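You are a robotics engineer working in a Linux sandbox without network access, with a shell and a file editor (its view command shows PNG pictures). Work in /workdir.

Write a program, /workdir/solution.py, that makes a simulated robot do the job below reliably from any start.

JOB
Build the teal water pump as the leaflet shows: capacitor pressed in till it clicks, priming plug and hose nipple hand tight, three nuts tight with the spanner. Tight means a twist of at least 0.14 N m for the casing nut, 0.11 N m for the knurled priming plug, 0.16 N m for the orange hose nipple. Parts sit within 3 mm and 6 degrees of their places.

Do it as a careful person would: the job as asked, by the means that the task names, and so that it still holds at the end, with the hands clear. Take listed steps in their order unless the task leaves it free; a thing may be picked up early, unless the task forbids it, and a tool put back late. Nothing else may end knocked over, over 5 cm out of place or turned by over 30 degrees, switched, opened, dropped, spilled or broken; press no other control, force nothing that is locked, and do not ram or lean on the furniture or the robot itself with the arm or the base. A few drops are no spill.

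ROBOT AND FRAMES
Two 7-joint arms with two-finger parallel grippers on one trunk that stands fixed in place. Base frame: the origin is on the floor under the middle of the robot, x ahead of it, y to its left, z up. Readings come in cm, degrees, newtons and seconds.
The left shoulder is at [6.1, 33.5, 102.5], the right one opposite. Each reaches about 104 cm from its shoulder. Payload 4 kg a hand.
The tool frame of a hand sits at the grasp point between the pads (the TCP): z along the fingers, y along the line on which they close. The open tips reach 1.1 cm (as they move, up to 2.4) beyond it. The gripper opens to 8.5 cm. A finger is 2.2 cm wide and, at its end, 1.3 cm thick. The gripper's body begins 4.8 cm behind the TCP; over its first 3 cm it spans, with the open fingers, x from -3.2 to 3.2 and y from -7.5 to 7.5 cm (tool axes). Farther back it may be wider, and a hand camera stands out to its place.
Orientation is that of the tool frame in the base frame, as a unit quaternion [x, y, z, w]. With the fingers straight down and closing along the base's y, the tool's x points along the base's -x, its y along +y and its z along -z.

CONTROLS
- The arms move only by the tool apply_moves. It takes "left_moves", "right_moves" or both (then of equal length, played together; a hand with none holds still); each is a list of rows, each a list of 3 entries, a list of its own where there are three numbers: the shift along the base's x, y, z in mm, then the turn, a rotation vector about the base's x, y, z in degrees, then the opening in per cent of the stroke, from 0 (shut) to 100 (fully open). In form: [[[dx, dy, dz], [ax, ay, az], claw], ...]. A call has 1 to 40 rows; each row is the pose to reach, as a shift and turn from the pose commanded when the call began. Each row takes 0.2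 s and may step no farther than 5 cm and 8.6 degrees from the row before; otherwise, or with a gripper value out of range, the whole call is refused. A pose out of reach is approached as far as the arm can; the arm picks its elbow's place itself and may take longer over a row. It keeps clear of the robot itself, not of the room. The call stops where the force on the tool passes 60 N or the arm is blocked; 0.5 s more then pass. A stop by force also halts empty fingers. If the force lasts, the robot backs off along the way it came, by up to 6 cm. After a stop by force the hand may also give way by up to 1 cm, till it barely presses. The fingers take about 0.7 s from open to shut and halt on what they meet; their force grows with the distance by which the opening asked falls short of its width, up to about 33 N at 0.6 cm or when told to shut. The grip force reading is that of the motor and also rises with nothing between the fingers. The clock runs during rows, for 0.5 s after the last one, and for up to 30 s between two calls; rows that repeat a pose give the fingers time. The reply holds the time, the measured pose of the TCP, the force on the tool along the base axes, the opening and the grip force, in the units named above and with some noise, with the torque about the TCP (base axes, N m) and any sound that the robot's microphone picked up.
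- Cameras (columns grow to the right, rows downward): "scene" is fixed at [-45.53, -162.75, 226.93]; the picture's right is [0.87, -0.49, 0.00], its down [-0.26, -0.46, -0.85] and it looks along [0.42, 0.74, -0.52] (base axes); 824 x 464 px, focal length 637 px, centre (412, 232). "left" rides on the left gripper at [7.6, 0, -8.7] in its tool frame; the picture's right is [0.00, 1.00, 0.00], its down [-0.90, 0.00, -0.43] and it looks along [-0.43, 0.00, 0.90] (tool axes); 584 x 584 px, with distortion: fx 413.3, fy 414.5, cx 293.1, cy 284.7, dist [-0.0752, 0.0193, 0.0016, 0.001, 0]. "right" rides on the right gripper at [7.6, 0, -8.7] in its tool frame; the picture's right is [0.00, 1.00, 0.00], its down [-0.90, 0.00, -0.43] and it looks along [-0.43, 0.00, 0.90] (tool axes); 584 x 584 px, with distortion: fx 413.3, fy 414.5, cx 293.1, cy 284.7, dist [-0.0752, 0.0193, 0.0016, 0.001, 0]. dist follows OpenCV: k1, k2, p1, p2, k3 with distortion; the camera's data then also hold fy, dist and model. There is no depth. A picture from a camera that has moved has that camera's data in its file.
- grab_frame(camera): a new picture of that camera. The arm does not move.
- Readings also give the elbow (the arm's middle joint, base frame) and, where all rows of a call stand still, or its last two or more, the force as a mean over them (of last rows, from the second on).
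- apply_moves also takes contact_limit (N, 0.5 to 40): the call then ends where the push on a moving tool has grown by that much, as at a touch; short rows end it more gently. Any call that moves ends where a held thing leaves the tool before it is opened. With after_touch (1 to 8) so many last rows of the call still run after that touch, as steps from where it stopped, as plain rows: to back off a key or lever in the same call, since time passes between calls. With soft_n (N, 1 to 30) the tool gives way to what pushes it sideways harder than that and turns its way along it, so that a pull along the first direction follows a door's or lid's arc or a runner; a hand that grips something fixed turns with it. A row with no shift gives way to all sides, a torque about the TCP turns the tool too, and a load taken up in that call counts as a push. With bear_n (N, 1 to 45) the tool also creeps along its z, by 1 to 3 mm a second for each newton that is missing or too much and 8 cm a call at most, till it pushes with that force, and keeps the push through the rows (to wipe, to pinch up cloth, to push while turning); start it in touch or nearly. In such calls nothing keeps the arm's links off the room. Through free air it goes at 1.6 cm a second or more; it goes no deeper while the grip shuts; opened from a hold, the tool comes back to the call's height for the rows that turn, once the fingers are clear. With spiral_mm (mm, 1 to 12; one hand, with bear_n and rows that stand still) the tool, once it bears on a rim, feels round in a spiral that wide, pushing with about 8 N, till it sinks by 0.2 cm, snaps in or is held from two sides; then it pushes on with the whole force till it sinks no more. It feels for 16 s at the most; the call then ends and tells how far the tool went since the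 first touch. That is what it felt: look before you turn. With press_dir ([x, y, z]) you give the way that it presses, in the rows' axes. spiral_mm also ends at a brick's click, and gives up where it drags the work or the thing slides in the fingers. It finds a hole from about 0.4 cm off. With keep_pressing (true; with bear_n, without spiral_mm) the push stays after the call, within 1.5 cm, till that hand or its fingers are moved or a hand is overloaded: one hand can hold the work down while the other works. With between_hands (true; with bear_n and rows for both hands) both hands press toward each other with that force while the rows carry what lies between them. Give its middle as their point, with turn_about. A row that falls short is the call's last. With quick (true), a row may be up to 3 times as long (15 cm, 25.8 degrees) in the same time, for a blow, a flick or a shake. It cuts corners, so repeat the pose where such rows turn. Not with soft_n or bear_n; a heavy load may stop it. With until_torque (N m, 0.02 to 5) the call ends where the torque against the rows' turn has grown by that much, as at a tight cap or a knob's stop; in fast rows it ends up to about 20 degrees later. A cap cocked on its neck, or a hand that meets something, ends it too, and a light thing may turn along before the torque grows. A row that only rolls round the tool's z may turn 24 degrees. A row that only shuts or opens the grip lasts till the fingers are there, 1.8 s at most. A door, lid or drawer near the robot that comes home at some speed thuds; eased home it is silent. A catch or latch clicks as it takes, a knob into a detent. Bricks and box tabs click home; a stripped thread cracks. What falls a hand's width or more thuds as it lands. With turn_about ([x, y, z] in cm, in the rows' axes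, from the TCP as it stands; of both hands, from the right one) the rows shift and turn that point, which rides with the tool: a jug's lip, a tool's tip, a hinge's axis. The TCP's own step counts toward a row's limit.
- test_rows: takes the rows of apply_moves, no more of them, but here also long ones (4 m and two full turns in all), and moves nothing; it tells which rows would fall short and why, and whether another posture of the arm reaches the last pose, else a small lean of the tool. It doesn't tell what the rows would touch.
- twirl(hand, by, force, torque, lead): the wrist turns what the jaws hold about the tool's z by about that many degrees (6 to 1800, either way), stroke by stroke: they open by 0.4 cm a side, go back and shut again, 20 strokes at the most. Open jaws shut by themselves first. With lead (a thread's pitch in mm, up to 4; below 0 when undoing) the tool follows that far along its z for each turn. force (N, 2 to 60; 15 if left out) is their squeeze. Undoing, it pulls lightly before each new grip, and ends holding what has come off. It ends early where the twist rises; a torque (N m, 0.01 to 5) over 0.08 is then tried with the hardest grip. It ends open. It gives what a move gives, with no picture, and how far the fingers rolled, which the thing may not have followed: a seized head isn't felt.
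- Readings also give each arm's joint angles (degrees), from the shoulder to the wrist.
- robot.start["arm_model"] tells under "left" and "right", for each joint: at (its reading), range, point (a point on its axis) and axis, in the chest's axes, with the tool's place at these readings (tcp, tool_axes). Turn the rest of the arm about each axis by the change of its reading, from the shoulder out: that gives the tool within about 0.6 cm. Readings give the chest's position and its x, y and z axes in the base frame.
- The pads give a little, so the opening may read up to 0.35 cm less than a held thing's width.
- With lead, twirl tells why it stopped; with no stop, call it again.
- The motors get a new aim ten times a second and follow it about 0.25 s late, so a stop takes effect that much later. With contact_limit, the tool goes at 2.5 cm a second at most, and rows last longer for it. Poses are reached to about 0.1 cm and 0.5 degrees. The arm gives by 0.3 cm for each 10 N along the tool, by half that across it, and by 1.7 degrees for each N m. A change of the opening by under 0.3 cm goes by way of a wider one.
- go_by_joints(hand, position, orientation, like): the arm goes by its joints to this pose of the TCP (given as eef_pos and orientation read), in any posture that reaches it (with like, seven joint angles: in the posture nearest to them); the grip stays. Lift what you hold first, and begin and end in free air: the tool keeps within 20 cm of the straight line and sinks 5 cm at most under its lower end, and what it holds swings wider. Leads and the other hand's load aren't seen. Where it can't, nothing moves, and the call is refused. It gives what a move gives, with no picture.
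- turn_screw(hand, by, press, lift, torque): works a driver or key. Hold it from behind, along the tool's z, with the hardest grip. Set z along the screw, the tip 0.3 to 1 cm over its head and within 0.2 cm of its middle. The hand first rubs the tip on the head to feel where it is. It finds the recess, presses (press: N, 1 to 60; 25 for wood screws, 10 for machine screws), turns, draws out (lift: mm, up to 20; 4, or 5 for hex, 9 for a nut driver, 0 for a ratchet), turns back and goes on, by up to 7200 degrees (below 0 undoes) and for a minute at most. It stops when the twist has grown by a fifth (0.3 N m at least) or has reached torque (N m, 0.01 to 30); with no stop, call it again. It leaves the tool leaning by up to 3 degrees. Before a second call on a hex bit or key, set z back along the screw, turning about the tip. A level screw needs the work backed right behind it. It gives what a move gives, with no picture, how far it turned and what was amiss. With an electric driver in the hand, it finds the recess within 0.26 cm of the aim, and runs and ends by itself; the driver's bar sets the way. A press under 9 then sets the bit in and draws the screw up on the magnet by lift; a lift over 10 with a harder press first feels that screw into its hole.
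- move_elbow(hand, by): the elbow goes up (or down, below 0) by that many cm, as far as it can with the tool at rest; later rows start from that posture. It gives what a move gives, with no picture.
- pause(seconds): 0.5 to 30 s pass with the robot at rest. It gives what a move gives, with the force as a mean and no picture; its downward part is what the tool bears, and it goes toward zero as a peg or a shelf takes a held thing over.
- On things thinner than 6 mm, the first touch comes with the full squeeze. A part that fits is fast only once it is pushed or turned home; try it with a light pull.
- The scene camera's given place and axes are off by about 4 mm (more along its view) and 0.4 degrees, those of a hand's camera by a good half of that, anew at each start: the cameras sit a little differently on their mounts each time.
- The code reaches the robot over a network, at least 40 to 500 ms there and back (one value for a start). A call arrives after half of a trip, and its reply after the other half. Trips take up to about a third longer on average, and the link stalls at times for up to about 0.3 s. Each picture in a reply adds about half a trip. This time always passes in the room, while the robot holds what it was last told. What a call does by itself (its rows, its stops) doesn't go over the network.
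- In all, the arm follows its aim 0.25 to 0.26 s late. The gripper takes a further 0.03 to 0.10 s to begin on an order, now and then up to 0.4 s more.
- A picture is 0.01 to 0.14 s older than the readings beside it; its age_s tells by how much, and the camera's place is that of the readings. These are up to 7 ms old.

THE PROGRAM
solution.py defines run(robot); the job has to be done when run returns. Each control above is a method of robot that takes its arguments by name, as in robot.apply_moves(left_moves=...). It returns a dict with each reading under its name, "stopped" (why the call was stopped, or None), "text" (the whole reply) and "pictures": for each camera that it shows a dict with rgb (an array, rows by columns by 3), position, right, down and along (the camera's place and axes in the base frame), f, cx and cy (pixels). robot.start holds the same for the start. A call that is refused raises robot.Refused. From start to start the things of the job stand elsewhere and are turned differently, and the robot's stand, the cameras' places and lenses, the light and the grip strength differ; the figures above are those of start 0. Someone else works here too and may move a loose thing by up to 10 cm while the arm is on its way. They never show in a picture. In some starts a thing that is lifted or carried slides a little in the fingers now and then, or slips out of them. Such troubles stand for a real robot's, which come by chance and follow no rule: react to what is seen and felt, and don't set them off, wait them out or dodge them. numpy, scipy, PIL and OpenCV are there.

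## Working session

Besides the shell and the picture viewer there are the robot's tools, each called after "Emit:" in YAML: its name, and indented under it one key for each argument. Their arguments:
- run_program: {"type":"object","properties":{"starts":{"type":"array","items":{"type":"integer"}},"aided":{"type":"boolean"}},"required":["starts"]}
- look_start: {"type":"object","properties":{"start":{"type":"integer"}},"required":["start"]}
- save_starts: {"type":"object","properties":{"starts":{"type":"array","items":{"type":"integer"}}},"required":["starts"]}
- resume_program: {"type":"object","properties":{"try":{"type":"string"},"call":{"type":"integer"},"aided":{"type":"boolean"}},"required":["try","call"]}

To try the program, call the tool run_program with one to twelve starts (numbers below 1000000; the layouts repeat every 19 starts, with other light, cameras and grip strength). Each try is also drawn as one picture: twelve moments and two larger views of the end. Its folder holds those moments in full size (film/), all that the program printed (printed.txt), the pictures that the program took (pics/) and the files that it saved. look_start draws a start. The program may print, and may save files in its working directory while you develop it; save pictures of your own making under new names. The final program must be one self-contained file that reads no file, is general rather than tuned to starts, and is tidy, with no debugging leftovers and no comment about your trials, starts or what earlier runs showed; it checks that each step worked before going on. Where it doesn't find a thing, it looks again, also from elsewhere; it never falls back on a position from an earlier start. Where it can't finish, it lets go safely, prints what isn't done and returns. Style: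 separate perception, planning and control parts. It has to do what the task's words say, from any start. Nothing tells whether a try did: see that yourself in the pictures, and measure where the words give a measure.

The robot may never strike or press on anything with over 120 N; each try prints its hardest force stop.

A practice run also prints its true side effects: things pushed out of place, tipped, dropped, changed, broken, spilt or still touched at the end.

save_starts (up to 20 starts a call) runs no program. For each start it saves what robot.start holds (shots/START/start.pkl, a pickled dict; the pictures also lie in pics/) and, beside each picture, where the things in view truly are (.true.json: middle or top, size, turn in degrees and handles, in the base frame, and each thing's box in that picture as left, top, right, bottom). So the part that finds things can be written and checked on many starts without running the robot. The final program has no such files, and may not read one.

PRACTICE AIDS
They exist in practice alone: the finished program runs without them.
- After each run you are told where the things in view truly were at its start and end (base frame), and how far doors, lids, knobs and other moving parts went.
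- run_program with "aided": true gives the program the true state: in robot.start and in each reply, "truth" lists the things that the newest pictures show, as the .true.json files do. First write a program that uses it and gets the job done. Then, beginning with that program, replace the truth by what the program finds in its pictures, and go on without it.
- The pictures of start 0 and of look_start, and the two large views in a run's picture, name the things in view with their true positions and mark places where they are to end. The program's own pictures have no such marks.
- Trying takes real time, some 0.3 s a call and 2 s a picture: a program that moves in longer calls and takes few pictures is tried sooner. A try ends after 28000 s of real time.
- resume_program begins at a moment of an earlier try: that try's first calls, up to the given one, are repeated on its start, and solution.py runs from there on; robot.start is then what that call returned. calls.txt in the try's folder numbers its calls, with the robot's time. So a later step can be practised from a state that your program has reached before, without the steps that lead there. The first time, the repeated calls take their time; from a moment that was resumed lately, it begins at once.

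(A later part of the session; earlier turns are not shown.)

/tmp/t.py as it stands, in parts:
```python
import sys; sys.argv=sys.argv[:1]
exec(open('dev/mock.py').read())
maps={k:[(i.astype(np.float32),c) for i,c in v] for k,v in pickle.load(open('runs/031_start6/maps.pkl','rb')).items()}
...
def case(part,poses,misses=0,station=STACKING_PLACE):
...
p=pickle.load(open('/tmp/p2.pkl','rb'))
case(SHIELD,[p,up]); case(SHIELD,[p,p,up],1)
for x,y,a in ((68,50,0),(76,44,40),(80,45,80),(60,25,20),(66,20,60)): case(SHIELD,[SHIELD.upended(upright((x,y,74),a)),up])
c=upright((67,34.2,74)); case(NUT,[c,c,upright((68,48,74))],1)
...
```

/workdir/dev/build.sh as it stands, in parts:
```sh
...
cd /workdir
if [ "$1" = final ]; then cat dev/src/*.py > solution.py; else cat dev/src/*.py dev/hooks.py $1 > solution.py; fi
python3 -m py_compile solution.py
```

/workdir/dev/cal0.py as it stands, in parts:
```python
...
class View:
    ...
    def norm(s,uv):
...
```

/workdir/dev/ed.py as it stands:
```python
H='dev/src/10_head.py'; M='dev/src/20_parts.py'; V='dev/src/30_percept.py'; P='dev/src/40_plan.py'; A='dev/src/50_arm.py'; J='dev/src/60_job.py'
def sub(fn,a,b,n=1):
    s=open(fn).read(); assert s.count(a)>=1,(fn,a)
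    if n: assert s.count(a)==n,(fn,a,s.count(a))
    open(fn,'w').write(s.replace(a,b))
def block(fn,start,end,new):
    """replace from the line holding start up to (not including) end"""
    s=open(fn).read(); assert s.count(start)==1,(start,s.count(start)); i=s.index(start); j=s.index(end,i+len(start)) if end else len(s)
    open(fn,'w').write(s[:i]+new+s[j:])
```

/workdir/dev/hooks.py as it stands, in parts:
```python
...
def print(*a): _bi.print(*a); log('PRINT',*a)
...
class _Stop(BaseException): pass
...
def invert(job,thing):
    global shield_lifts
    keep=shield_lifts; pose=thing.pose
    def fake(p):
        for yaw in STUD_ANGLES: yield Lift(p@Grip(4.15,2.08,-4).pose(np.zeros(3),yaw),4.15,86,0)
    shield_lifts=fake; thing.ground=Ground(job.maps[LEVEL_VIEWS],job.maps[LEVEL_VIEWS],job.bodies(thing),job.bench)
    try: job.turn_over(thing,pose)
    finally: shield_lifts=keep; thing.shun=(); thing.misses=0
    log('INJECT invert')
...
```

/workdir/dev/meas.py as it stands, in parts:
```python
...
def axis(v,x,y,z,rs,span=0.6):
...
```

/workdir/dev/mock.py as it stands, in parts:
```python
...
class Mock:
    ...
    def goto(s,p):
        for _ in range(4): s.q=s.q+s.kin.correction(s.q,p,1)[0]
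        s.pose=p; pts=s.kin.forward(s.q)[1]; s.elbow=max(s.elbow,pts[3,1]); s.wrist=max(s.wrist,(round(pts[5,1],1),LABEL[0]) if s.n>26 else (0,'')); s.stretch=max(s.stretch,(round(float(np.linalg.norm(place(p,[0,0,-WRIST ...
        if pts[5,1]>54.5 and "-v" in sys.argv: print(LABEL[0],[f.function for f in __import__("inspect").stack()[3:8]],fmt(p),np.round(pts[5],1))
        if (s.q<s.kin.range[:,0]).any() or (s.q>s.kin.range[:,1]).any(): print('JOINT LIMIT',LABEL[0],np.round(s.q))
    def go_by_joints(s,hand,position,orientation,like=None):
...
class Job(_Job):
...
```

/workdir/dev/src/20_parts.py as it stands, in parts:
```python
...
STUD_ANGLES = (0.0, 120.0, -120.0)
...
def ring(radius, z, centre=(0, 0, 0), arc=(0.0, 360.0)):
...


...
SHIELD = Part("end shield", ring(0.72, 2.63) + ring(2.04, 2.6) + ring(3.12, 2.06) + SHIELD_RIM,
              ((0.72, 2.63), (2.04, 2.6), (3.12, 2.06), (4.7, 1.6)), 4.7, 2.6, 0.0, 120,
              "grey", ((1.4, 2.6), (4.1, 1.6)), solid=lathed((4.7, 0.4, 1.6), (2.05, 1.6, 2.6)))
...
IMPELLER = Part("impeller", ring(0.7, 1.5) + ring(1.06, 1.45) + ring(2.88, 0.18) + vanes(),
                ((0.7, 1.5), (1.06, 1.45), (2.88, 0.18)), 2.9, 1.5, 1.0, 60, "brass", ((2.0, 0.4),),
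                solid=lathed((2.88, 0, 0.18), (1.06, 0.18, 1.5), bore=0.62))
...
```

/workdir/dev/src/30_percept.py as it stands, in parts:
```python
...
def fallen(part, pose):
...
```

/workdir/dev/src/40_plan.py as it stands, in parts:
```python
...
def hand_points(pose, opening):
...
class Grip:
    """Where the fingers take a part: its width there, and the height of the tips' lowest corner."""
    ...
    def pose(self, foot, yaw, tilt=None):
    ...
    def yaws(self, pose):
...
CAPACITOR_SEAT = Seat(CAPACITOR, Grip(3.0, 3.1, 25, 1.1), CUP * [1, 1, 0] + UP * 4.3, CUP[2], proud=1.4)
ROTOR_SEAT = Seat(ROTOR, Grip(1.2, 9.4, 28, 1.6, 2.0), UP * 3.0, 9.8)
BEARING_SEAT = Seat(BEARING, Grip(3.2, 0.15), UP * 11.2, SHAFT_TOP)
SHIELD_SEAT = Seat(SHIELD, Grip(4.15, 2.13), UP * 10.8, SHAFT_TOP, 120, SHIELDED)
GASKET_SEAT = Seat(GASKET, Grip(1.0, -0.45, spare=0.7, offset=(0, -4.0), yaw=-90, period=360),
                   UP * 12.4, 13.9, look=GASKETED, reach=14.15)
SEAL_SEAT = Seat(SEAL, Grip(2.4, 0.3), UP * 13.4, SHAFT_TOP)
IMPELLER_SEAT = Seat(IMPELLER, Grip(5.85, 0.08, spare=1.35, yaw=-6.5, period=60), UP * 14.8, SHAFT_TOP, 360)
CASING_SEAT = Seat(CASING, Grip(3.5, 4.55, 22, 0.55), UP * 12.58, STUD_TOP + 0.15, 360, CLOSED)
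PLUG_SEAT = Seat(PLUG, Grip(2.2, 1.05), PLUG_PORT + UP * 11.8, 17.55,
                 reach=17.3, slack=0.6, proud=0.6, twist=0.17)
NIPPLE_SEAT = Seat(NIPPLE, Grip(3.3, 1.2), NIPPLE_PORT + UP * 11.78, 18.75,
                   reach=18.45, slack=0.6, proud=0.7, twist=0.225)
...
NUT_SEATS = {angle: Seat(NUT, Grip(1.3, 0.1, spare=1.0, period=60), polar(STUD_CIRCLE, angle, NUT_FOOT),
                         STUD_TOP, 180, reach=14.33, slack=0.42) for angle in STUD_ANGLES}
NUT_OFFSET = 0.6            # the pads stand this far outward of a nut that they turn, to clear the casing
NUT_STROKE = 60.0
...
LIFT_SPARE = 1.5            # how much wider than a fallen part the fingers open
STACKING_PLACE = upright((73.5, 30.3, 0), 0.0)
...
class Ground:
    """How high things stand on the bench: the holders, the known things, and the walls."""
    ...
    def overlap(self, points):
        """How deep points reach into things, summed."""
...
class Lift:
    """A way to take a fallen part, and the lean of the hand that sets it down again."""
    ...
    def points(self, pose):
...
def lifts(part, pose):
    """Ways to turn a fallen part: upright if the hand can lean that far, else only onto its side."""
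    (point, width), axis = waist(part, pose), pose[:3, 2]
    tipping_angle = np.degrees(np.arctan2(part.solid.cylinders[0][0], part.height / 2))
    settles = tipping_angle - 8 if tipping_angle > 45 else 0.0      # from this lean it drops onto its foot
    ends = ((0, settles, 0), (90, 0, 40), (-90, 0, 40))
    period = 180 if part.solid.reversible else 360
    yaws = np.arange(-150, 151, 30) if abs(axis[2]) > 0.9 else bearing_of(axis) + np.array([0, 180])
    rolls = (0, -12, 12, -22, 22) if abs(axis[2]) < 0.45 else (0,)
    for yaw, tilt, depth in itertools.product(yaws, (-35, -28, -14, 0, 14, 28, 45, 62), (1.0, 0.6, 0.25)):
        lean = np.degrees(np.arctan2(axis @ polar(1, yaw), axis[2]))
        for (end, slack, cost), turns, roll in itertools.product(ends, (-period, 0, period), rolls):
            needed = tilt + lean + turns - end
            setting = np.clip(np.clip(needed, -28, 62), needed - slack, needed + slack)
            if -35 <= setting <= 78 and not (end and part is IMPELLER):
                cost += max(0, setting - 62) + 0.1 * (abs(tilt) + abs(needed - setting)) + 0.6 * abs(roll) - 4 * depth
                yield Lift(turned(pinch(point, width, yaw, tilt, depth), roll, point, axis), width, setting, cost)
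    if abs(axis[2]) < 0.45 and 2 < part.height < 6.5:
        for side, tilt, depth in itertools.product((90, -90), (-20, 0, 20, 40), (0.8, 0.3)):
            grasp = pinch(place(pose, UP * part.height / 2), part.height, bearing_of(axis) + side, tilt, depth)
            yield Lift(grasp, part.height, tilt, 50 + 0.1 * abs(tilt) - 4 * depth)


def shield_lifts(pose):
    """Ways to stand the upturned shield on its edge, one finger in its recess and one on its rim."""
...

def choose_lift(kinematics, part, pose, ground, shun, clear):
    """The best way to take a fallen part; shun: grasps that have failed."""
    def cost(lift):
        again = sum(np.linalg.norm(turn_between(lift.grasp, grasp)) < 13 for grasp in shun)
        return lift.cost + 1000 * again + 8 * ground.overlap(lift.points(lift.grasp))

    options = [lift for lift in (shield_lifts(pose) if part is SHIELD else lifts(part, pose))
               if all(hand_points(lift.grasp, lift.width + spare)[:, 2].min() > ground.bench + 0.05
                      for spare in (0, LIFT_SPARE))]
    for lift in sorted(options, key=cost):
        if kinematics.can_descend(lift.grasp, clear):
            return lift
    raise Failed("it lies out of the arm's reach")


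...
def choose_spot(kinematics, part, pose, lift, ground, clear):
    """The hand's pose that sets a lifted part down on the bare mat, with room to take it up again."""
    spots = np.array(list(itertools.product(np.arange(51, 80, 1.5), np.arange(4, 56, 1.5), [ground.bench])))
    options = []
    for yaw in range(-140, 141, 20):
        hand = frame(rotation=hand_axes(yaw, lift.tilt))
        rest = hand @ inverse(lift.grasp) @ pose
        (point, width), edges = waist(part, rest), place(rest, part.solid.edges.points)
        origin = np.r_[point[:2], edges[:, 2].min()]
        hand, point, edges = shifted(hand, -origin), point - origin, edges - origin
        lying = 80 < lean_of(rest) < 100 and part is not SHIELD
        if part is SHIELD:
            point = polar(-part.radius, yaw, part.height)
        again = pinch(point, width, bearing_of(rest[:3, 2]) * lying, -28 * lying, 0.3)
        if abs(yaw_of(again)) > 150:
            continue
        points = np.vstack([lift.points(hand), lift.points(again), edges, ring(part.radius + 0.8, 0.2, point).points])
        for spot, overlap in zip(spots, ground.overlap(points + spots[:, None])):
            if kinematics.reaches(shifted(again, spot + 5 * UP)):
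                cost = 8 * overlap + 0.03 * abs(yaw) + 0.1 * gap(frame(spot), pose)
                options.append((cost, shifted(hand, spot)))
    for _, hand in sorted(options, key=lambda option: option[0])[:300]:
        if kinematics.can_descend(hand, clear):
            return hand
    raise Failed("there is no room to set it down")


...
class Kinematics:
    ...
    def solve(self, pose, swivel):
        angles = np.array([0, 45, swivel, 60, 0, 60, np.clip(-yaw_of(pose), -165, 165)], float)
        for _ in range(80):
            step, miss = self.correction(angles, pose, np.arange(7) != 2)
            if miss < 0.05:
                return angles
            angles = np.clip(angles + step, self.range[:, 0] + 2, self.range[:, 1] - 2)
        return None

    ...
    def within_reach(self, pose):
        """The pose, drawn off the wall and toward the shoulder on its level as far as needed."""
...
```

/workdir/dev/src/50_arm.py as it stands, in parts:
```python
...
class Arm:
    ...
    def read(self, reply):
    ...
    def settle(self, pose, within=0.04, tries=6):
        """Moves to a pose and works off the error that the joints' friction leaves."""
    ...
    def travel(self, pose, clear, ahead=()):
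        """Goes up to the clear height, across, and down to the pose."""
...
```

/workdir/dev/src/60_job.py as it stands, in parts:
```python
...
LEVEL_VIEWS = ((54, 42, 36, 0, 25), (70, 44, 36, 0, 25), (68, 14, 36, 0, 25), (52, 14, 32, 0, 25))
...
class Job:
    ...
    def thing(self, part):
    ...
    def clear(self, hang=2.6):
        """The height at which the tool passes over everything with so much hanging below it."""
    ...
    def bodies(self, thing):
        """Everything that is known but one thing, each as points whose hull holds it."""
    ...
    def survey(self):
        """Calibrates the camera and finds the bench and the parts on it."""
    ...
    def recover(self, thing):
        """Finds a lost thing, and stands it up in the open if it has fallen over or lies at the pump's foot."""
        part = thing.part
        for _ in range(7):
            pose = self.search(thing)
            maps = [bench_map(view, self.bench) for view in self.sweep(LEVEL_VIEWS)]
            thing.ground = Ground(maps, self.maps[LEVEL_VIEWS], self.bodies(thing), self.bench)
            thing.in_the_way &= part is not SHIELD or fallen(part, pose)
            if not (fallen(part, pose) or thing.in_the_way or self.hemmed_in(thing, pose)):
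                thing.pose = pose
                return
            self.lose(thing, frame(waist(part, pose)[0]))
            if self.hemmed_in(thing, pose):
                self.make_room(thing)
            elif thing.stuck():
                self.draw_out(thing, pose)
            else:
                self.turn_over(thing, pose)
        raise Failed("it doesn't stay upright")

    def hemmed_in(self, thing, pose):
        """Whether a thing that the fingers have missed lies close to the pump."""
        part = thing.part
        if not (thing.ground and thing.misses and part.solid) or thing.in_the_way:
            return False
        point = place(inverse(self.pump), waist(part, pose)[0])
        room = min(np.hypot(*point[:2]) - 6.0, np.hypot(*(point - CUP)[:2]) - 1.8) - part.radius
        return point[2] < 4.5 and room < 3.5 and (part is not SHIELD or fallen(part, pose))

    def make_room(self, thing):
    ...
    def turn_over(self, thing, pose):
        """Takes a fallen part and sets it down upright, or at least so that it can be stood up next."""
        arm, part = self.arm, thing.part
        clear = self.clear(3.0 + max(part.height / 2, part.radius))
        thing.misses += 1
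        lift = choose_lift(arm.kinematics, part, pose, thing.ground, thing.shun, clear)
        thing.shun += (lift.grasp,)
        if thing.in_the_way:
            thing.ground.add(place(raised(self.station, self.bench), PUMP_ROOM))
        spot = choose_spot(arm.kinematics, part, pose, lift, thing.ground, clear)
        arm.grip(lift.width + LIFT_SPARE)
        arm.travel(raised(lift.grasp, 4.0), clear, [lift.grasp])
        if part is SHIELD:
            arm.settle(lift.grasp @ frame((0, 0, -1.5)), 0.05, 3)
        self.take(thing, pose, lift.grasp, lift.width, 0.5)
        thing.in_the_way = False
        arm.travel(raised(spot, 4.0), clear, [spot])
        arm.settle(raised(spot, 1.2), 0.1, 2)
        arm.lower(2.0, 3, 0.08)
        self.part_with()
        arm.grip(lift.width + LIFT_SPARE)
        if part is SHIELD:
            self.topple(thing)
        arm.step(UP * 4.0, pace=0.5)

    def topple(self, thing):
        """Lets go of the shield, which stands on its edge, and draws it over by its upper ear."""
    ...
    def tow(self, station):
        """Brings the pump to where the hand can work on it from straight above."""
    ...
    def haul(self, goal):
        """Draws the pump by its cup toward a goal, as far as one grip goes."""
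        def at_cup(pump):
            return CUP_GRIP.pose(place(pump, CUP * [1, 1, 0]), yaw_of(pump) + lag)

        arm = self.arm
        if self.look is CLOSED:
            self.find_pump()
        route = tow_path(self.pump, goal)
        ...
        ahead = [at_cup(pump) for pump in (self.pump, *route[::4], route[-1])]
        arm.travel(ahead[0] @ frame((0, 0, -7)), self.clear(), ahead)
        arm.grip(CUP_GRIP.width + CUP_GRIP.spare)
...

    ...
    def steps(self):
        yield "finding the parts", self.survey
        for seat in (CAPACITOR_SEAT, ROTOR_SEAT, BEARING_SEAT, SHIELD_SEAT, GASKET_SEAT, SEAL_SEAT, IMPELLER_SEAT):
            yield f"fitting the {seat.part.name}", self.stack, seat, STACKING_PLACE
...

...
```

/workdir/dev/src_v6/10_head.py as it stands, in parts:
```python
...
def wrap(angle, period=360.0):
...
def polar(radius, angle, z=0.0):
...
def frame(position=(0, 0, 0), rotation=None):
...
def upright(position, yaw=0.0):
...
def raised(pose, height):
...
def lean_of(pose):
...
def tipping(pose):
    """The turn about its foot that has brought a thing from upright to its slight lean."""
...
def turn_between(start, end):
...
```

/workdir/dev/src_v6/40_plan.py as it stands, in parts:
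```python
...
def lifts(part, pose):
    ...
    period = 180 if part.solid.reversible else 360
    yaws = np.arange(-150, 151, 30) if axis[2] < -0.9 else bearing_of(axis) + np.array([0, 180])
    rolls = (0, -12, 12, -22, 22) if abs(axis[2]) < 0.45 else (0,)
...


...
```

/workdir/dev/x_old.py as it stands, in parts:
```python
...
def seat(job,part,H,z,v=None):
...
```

```bash
cd /workdir; cat > /tmp/e4.py <<'E'
exec(open('dev/ed.py').read())
sub(P,"yaws = np.arange(-150, 151, 30) if abs(axis[2]) > 0.9 else","yaws = np.arange(-150, 151, 30) if axis[2] < -0.9 else")
block(P,"def choose_lift(","    for lift in sorted(options, key=cost):",'''def level_lifts(part, pose):
    """Ways to carry an upright part elsewhere."""
    grip = next(seat.grip for seat in SEATS if seat.part is part)
    for yaw, lean in itertools.product(grip.yaws(pose), (0, 12)):
        grasp = tipping(pose) @ grip.pose(pose[:3, 3], yaw, grip.tilt + lean)
        yield Lift(grasp, grip.width, grip.tilt + lean, lean + 0.03 * abs(yaw))


def choose_lift(kinematics, part, pose, ground, shun, clear):
    """The best way to take a part that has gone astray; shun: grasps that have failed."""
    def cost(lift):
        again = sum(np.linalg.norm(turn_between(lift.grasp, grasp)) < 13 for grasp in shun)
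        return lift.cost + 1000 * again + 8 * ground.overlap(lift.points(lift.grasp))

    def off_the_bench(lift):
        lowest = min(hand_points(lift.grasp, lift.width + spare)[:, 2].min() for spare in (0, LIFT_SPARE))
        return lowest > ground.bench + 0.05

    options = level_lifts(part, pose)
    if fallen(part, pose):
        options = filter(off_the_bench, shield_lifts(pose) if part is SHIELD else lifts(part, pose))
''')
sub(P,"NUT_OFFSET = 0.6 ","STACK_SEATS = (CAPACITOR_SEAT, ROTOR_SEAT, BEARING_SEAT, SHIELD_SEAT, GASKET_SEAT, SEAL_SEAT, IMPELLER_SEAT)\nSEATS = (*STACK_SEATS, CASING_SEAT, *NUT_SEATS.values(), PLUG_SEAT, NIPPLE_SEAT)\nNUT_OFFSET = 0.6 ")
sub(J,"for seat in (CAPACITOR_SEAT, ROTOR_SEAT, BEARING_SEAT, SHIELD_SEAT, GASKET_SEAT, SEAL_SEAT, IMPELLER_SEAT):","for seat in STACK_SEATS:")
sub(P,'''        lying = 80 < lean_of(rest) < 100 and part is not SHIELD
        if part is SHIELD:
            point = polar(-part.radius, yaw, part.height)
''','''        lying = 75 < lean_of(rest) < 105
        if lying and part is SHIELD:
            point, lying = polar(-part.radius, yaw, part.height), False
''')
sub(P,"ring(part.radius + 0.8, 0.2, point).points])","ring(part.radius + 0.8, 0.2, point).points,\n                            ring(part.radius / 2, 0.2, point).points])")
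sub(J,"            thing.in_the_way &= part is not SHIELD or fallen(part, pose)\n","")
sub(J,"        return point[2] < 4.5 and room < 3.5 and (part is not SHIELD or fallen(part, pose))\n","        return point[2] < 4.5 and room < 3.5\n")
sub(J,'''        """Takes a fallen part and sets it down upright, or at least so that it can be stood up next."""''','''        """Takes a part and sets it down in the open: upright, or at least so that it can be stood up next."""''')
sub(J,'''        if part is SHIELD:
            arm.settle(lift.grasp @ frame((0, 0, -1.5)), 0.05, 3)
''','''        arm.settle(raised(lift.grasp, 2.5), 0.06, 2)
''')
sub(J,'''        if part is SHIELD:
            self.topple(thing)
''','''        if part is SHIELD and lift.tilt > 45:
            self.topple(thing)
''')
sub(J,"arm.travel(ahead[0] @ frame((0, 0, -7)), self.clear(), ahead)","arm.travel(arm.kinematics.within_reach(ahead[0] @ frame((0, 0, -7))), self.clear(), ahead)")
sub(P,'''            if miss < 0.05:
                return angles
''','''            if miss < 0.05:
                flipped = np.r_[angles[:4], wrap(angles[4] + 180), -angles[5], wrap(angles[6] + 180)]
                return flipped if min(abs(angles[4]), abs(angles[6])) > 100 else angles
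''')
K='dev/hooks.py'
sub(K,"    global shield_lifts\n    keep=shield_lifts; pose=thing.pose\n    def fake(p):","    global level_lifts\n    keep=level_lifts; pose=thing.pose\n    def fake(part,p):")
sub(K,"    shield_lifts=fake;","    level_lifts=fake;")
sub(K,"finally: shield_lifts=keep;","finally: level_lifts=keep;")
sub('dev/mock.py',"print('JOINT LIMIT',LABEL[0],np.round(s.q))","s.lim=getattr(s,'lim',0)+1; s.lim<3 and print('JOINT LIMIT',LABEL[0],np.round(s.q))")
E
python3 /tmp/e4.py; cat >> /tmp/t.py <<'E'
c=upright((66,38,74),20); case(IMPELLER,[c,c,upright((68,48,74))],1)
m=Mock(3); job=Job(m); job.survey(); job.tow(STACKING_PLACE); th=job.thing(SHIELD)
def level_lifts(part,p):
    for yaw in STUD_ANGLES: yield Lift(p@Grip(4.15,2.08,-4).pose(np.zeros(3),yaw),4.15,86,0)
th.ground=Ground(maps[LEVEL_VIEWS],maps[LEVEL_VIEWS],job.bodies(th),74); job.turn_over(th,th.pose)
g=np.clip((th.ground.tops-74)*60,0,255).astype(np.uint8); cv2.imwrite('/tmp/a.png',cv2.resize(g[::-1,::-1],None,fx=1.5,fy=1.5))
E
sed -i 's/((68,50,0),(76,44,40),(80,45,80),(60,25,20),(66,20,60))/((68,50,0),(80,45,80),(66,20,60))/' /tmp/t.py; python3 /tmp/t.py
```

```text
end shield (64.29,35.96,77.20) yaw 66.8 lean 163.0
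    choose_lift (64.29,38.97,78.46) yaw 176.1 lean 176.7 set 73 4s overlap 0.0
    choose_spot (63.41,6.44,79.20) yaw 20.0 lean 107.0 2s 
   pump (73.50,30.30,74.00) yaw -0.0 lean 0.0
   ok near [60.4  8.5 77.9] pump (73.50,30.30,74.00) yaw -0.0 lean 0.0 elbow 35.9 wrist (np.float64(44.0), '')
end shield (64.29,35.96,77.20) yaw 66.8 lean 163.0
    choose_lift (64.29,38.97,78.46) yaw 176.1 lean 176.7 set 73 6s overlap 0.0
    choose_spot (63.41,6.44,79.20) yaw 20.0 lean 107.0 2s 
   pump (80.50,30.30,74.00) yaw -0.0 lean 0.0
   ok near [60.4  8.5 77.9] pump (73.50,30.30,74.00) yaw -0.0 lean 0.0 elbow 35.9 wrist (np.float64(44.0), '')
end shield (68.00,50.00,76.60) yaw 0.0 lean 180.0
    choose_lift (65.34,51.46,77.81) yaw -130.0 lean 160.0 set 73 0s overlap 0.9
    choose_spot (63.41,6.44,79.20) yaw 20.0 lean 107.0 2s 
   pump (73.50,30.30,74.00) yaw -0.0 lean 0.0
   ok near [60.4  8.5 77.9] pump (73.50,30.30,74.00) yaw -0.0 lean 0.0 elbow 36.1 wrist (np.float64(44.0), '')
end shield (80.00,45.00,76.60) yaw 80.0 lean 180.0
    choose_lift (78.15,47.36,77.78) yaw -150.0 lean 166.0 set 79 0s overlap 0.0
    choose_spot (63.45,6.46,79.03) yaw 20.0 lean 101.0 2s 
   pump (73.50,30.30,74.00) yaw -0.0 lean 0.0
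   ok near [60.4  8.5 77.9] pump (73.50,30.30,74.00) yaw -0.0 lean 0.0 elbow 36.5 wrist (np.float64(44.0), '')
end shield (66.00,20.00,76.60) yaw 60.0 lean 180.0
    choose_lift (66.10,17.00,77.78) yaw -170.0 lean 166.0 set 79 1s overlap 0.0
    choose_spot (61.42,12.04,79.03) yaw 20.0 lean 101.0 2s 
   pump (73.50,30.30,74.00) yaw -0.0 lean 0.0
   ok near [60.4  8.5 77.9] pump (73.50,30.30,74.00) yaw -0.0 lean 0.0 elbow 36.9 wrist (np.float64(44.0), '')
nut (67.00,34.20,74.00) yaw 0.0 lean 0.0
    choose_lift (67.00,34.20,76.55) yaw 60.0 lean 180.0 set 0.0 0s overlap 0.0
    choose_spot (64.50,49.00,76.55) yaw 0.0 lean 180.0 2s 
   pump (80.50,30.30,74.00) yaw -0.0 lean 0.0
   ok near [64.5 49.  73.5] pump (73.50,30.30,74.00) yaw -0.0 lean 0.0 elbow 35.9 wrist (np.float64(49.0), '')
priming plug (63.18,40.82,75.05) yaw 0.0 lean 90.0
    choose_lift (63.18,39.72,77.17) yaw 0.0 lean 180.0 set 0 0s overlap 6.2
    choose_spot (58.50,10.38,77.18) yaw 0.0 lean 180.0 1s 
   pump (72.55,30.11,74.00) yaw -66.0 lean 0.0
   ok near [58.5 10.4 74.3] pump (69.70,36.50,74.00) yaw -66.0 lean 0.0 elbow 36.5 wrist (np.float64(56.3), '')
impeller (66.00,38.00,74.00) yaw 20.0 lean 0.0
    choose_lift (65.69,37.93,76.20) yaw 13.5 lean 168.0 set 12.0 0s overlap 7.3
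    choose_spot (58.18,8.50,76.20) yaw 0.0 lean 168.0 2s 
   pump (80.50,30.30,74.00) yaw -0.0 lean 0.0
   ok near [58.5  8.5 74. ] pump (73.50,30.30,74.00) yaw -0.0 lean 0.0 elbow 35.9 wrist (np.float64(44.0), '')
    choose_lift (70.98,44.70,78.40) yaw 0.0 lean 176.0 set 86 0s overlap 0.0
    choose_spot (61.90,6.32,78.82) yaw 40.0 lean 94.0 3s 
```

View /tmp/a.png

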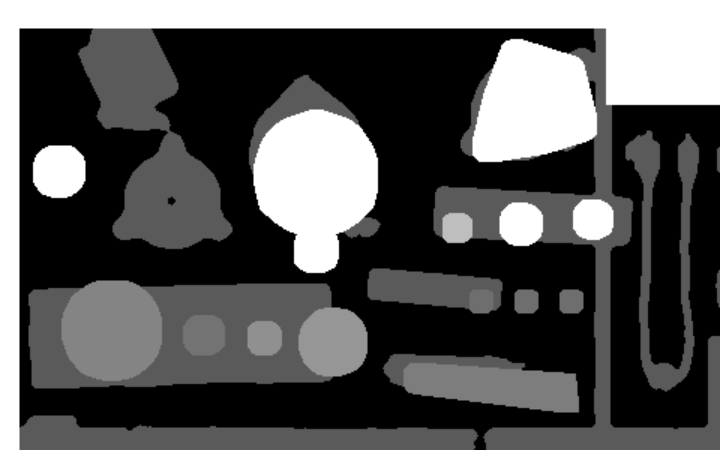

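```bash
cd /workdir; cat dev/e.py; cat dev/build.sh; wc -l dev/src/*; dev/build.sh dev/e.py && time python3 dev/mock.py 1 2 | tail -30
```

```text
PLANS={
 3:([(SHIELD,'invert'),(SHIELD,'invert'),(IMPELLER,'foot'),(SHIELD,'transit'),(SHIELD,'invert')],None),
 7:([(SHIELD,'invert'),(SEAL,'corner'),(SHIELD,'invert'),(BEARING,'foot'),(SHIELD,'transit')],None),
 9:([(NUT,'corner'),(ROTOR,'foot'),(NIPPLE,'foot'),(IMPELLER,'transit'),(GASKET,'transit')],None),
 5:([(PLUG,'corner'),(NUT,'foot'),(NIPPLE,'corner'),(PLUG,'rise'),(SPANNER,'transit')],SCREWING_PLACE),
}
def body(robot):
    k=which_start(robot); log('START',k); DEV['limit']=6000
    if k in PLANS: DEV['limit']=5000; return drills(robot,PLANS[k][0],k,4200,PLANS[k][1])
    variant='B' if int(sum(robot.start['left_eef_pos'])*100)%8<3 else 'A'; say('VARIANT',variant)
    if variant=='B':
        f=_Job.turn_nut
        def g(s,thread,goal): return f(s,thread,goal+30 if goal==NUT_RUN and len(s.threads)==1 else goal)
        _Job.turn_nut=g
    _run(robot)
DEV['body']=body
#!/bin/bash
# build.sh final | build.sh [extra.py]
cd /workdir
if [ "$1" = final ]; then cat dev/src/*.py > solution.py; else cat dev/src/*.py dev/hooks.py $1 > solution.py; fi
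python3 -m py_compile solution.py
   128 dev/src/10_head.py
   206 dev/src/20_parts.py
   490 dev/src/30_percept.py
   502 dev/src/40_plan.py
   173 dev/src/50_arm.py
   932 dev/src/60_job.py
  2431 total
start 1 15: The pump is built.
   calls 751 rows 3871 elbow 38.3 wrist (np.float64(55.3), 'fitting the casing') stretch (72.3, 'turning the nuts finger tight') [24.0, 24.0, 24.0, 3.0, 3.0] cpu 39
start 2 15: running down nut 3: it was not where it had been
The pump is built.
   calls 745 rows 3861 elbow 38.3 wrist (np.float64(55.3), 'fitting the casing') stretch (72.3, 'turning the nuts finger tight') [24.0, 24.0, 24.0, 3.0, 3.0] cpu 39
real	1m19.507s
user	1m16.402s
sys	0m1.322s
```

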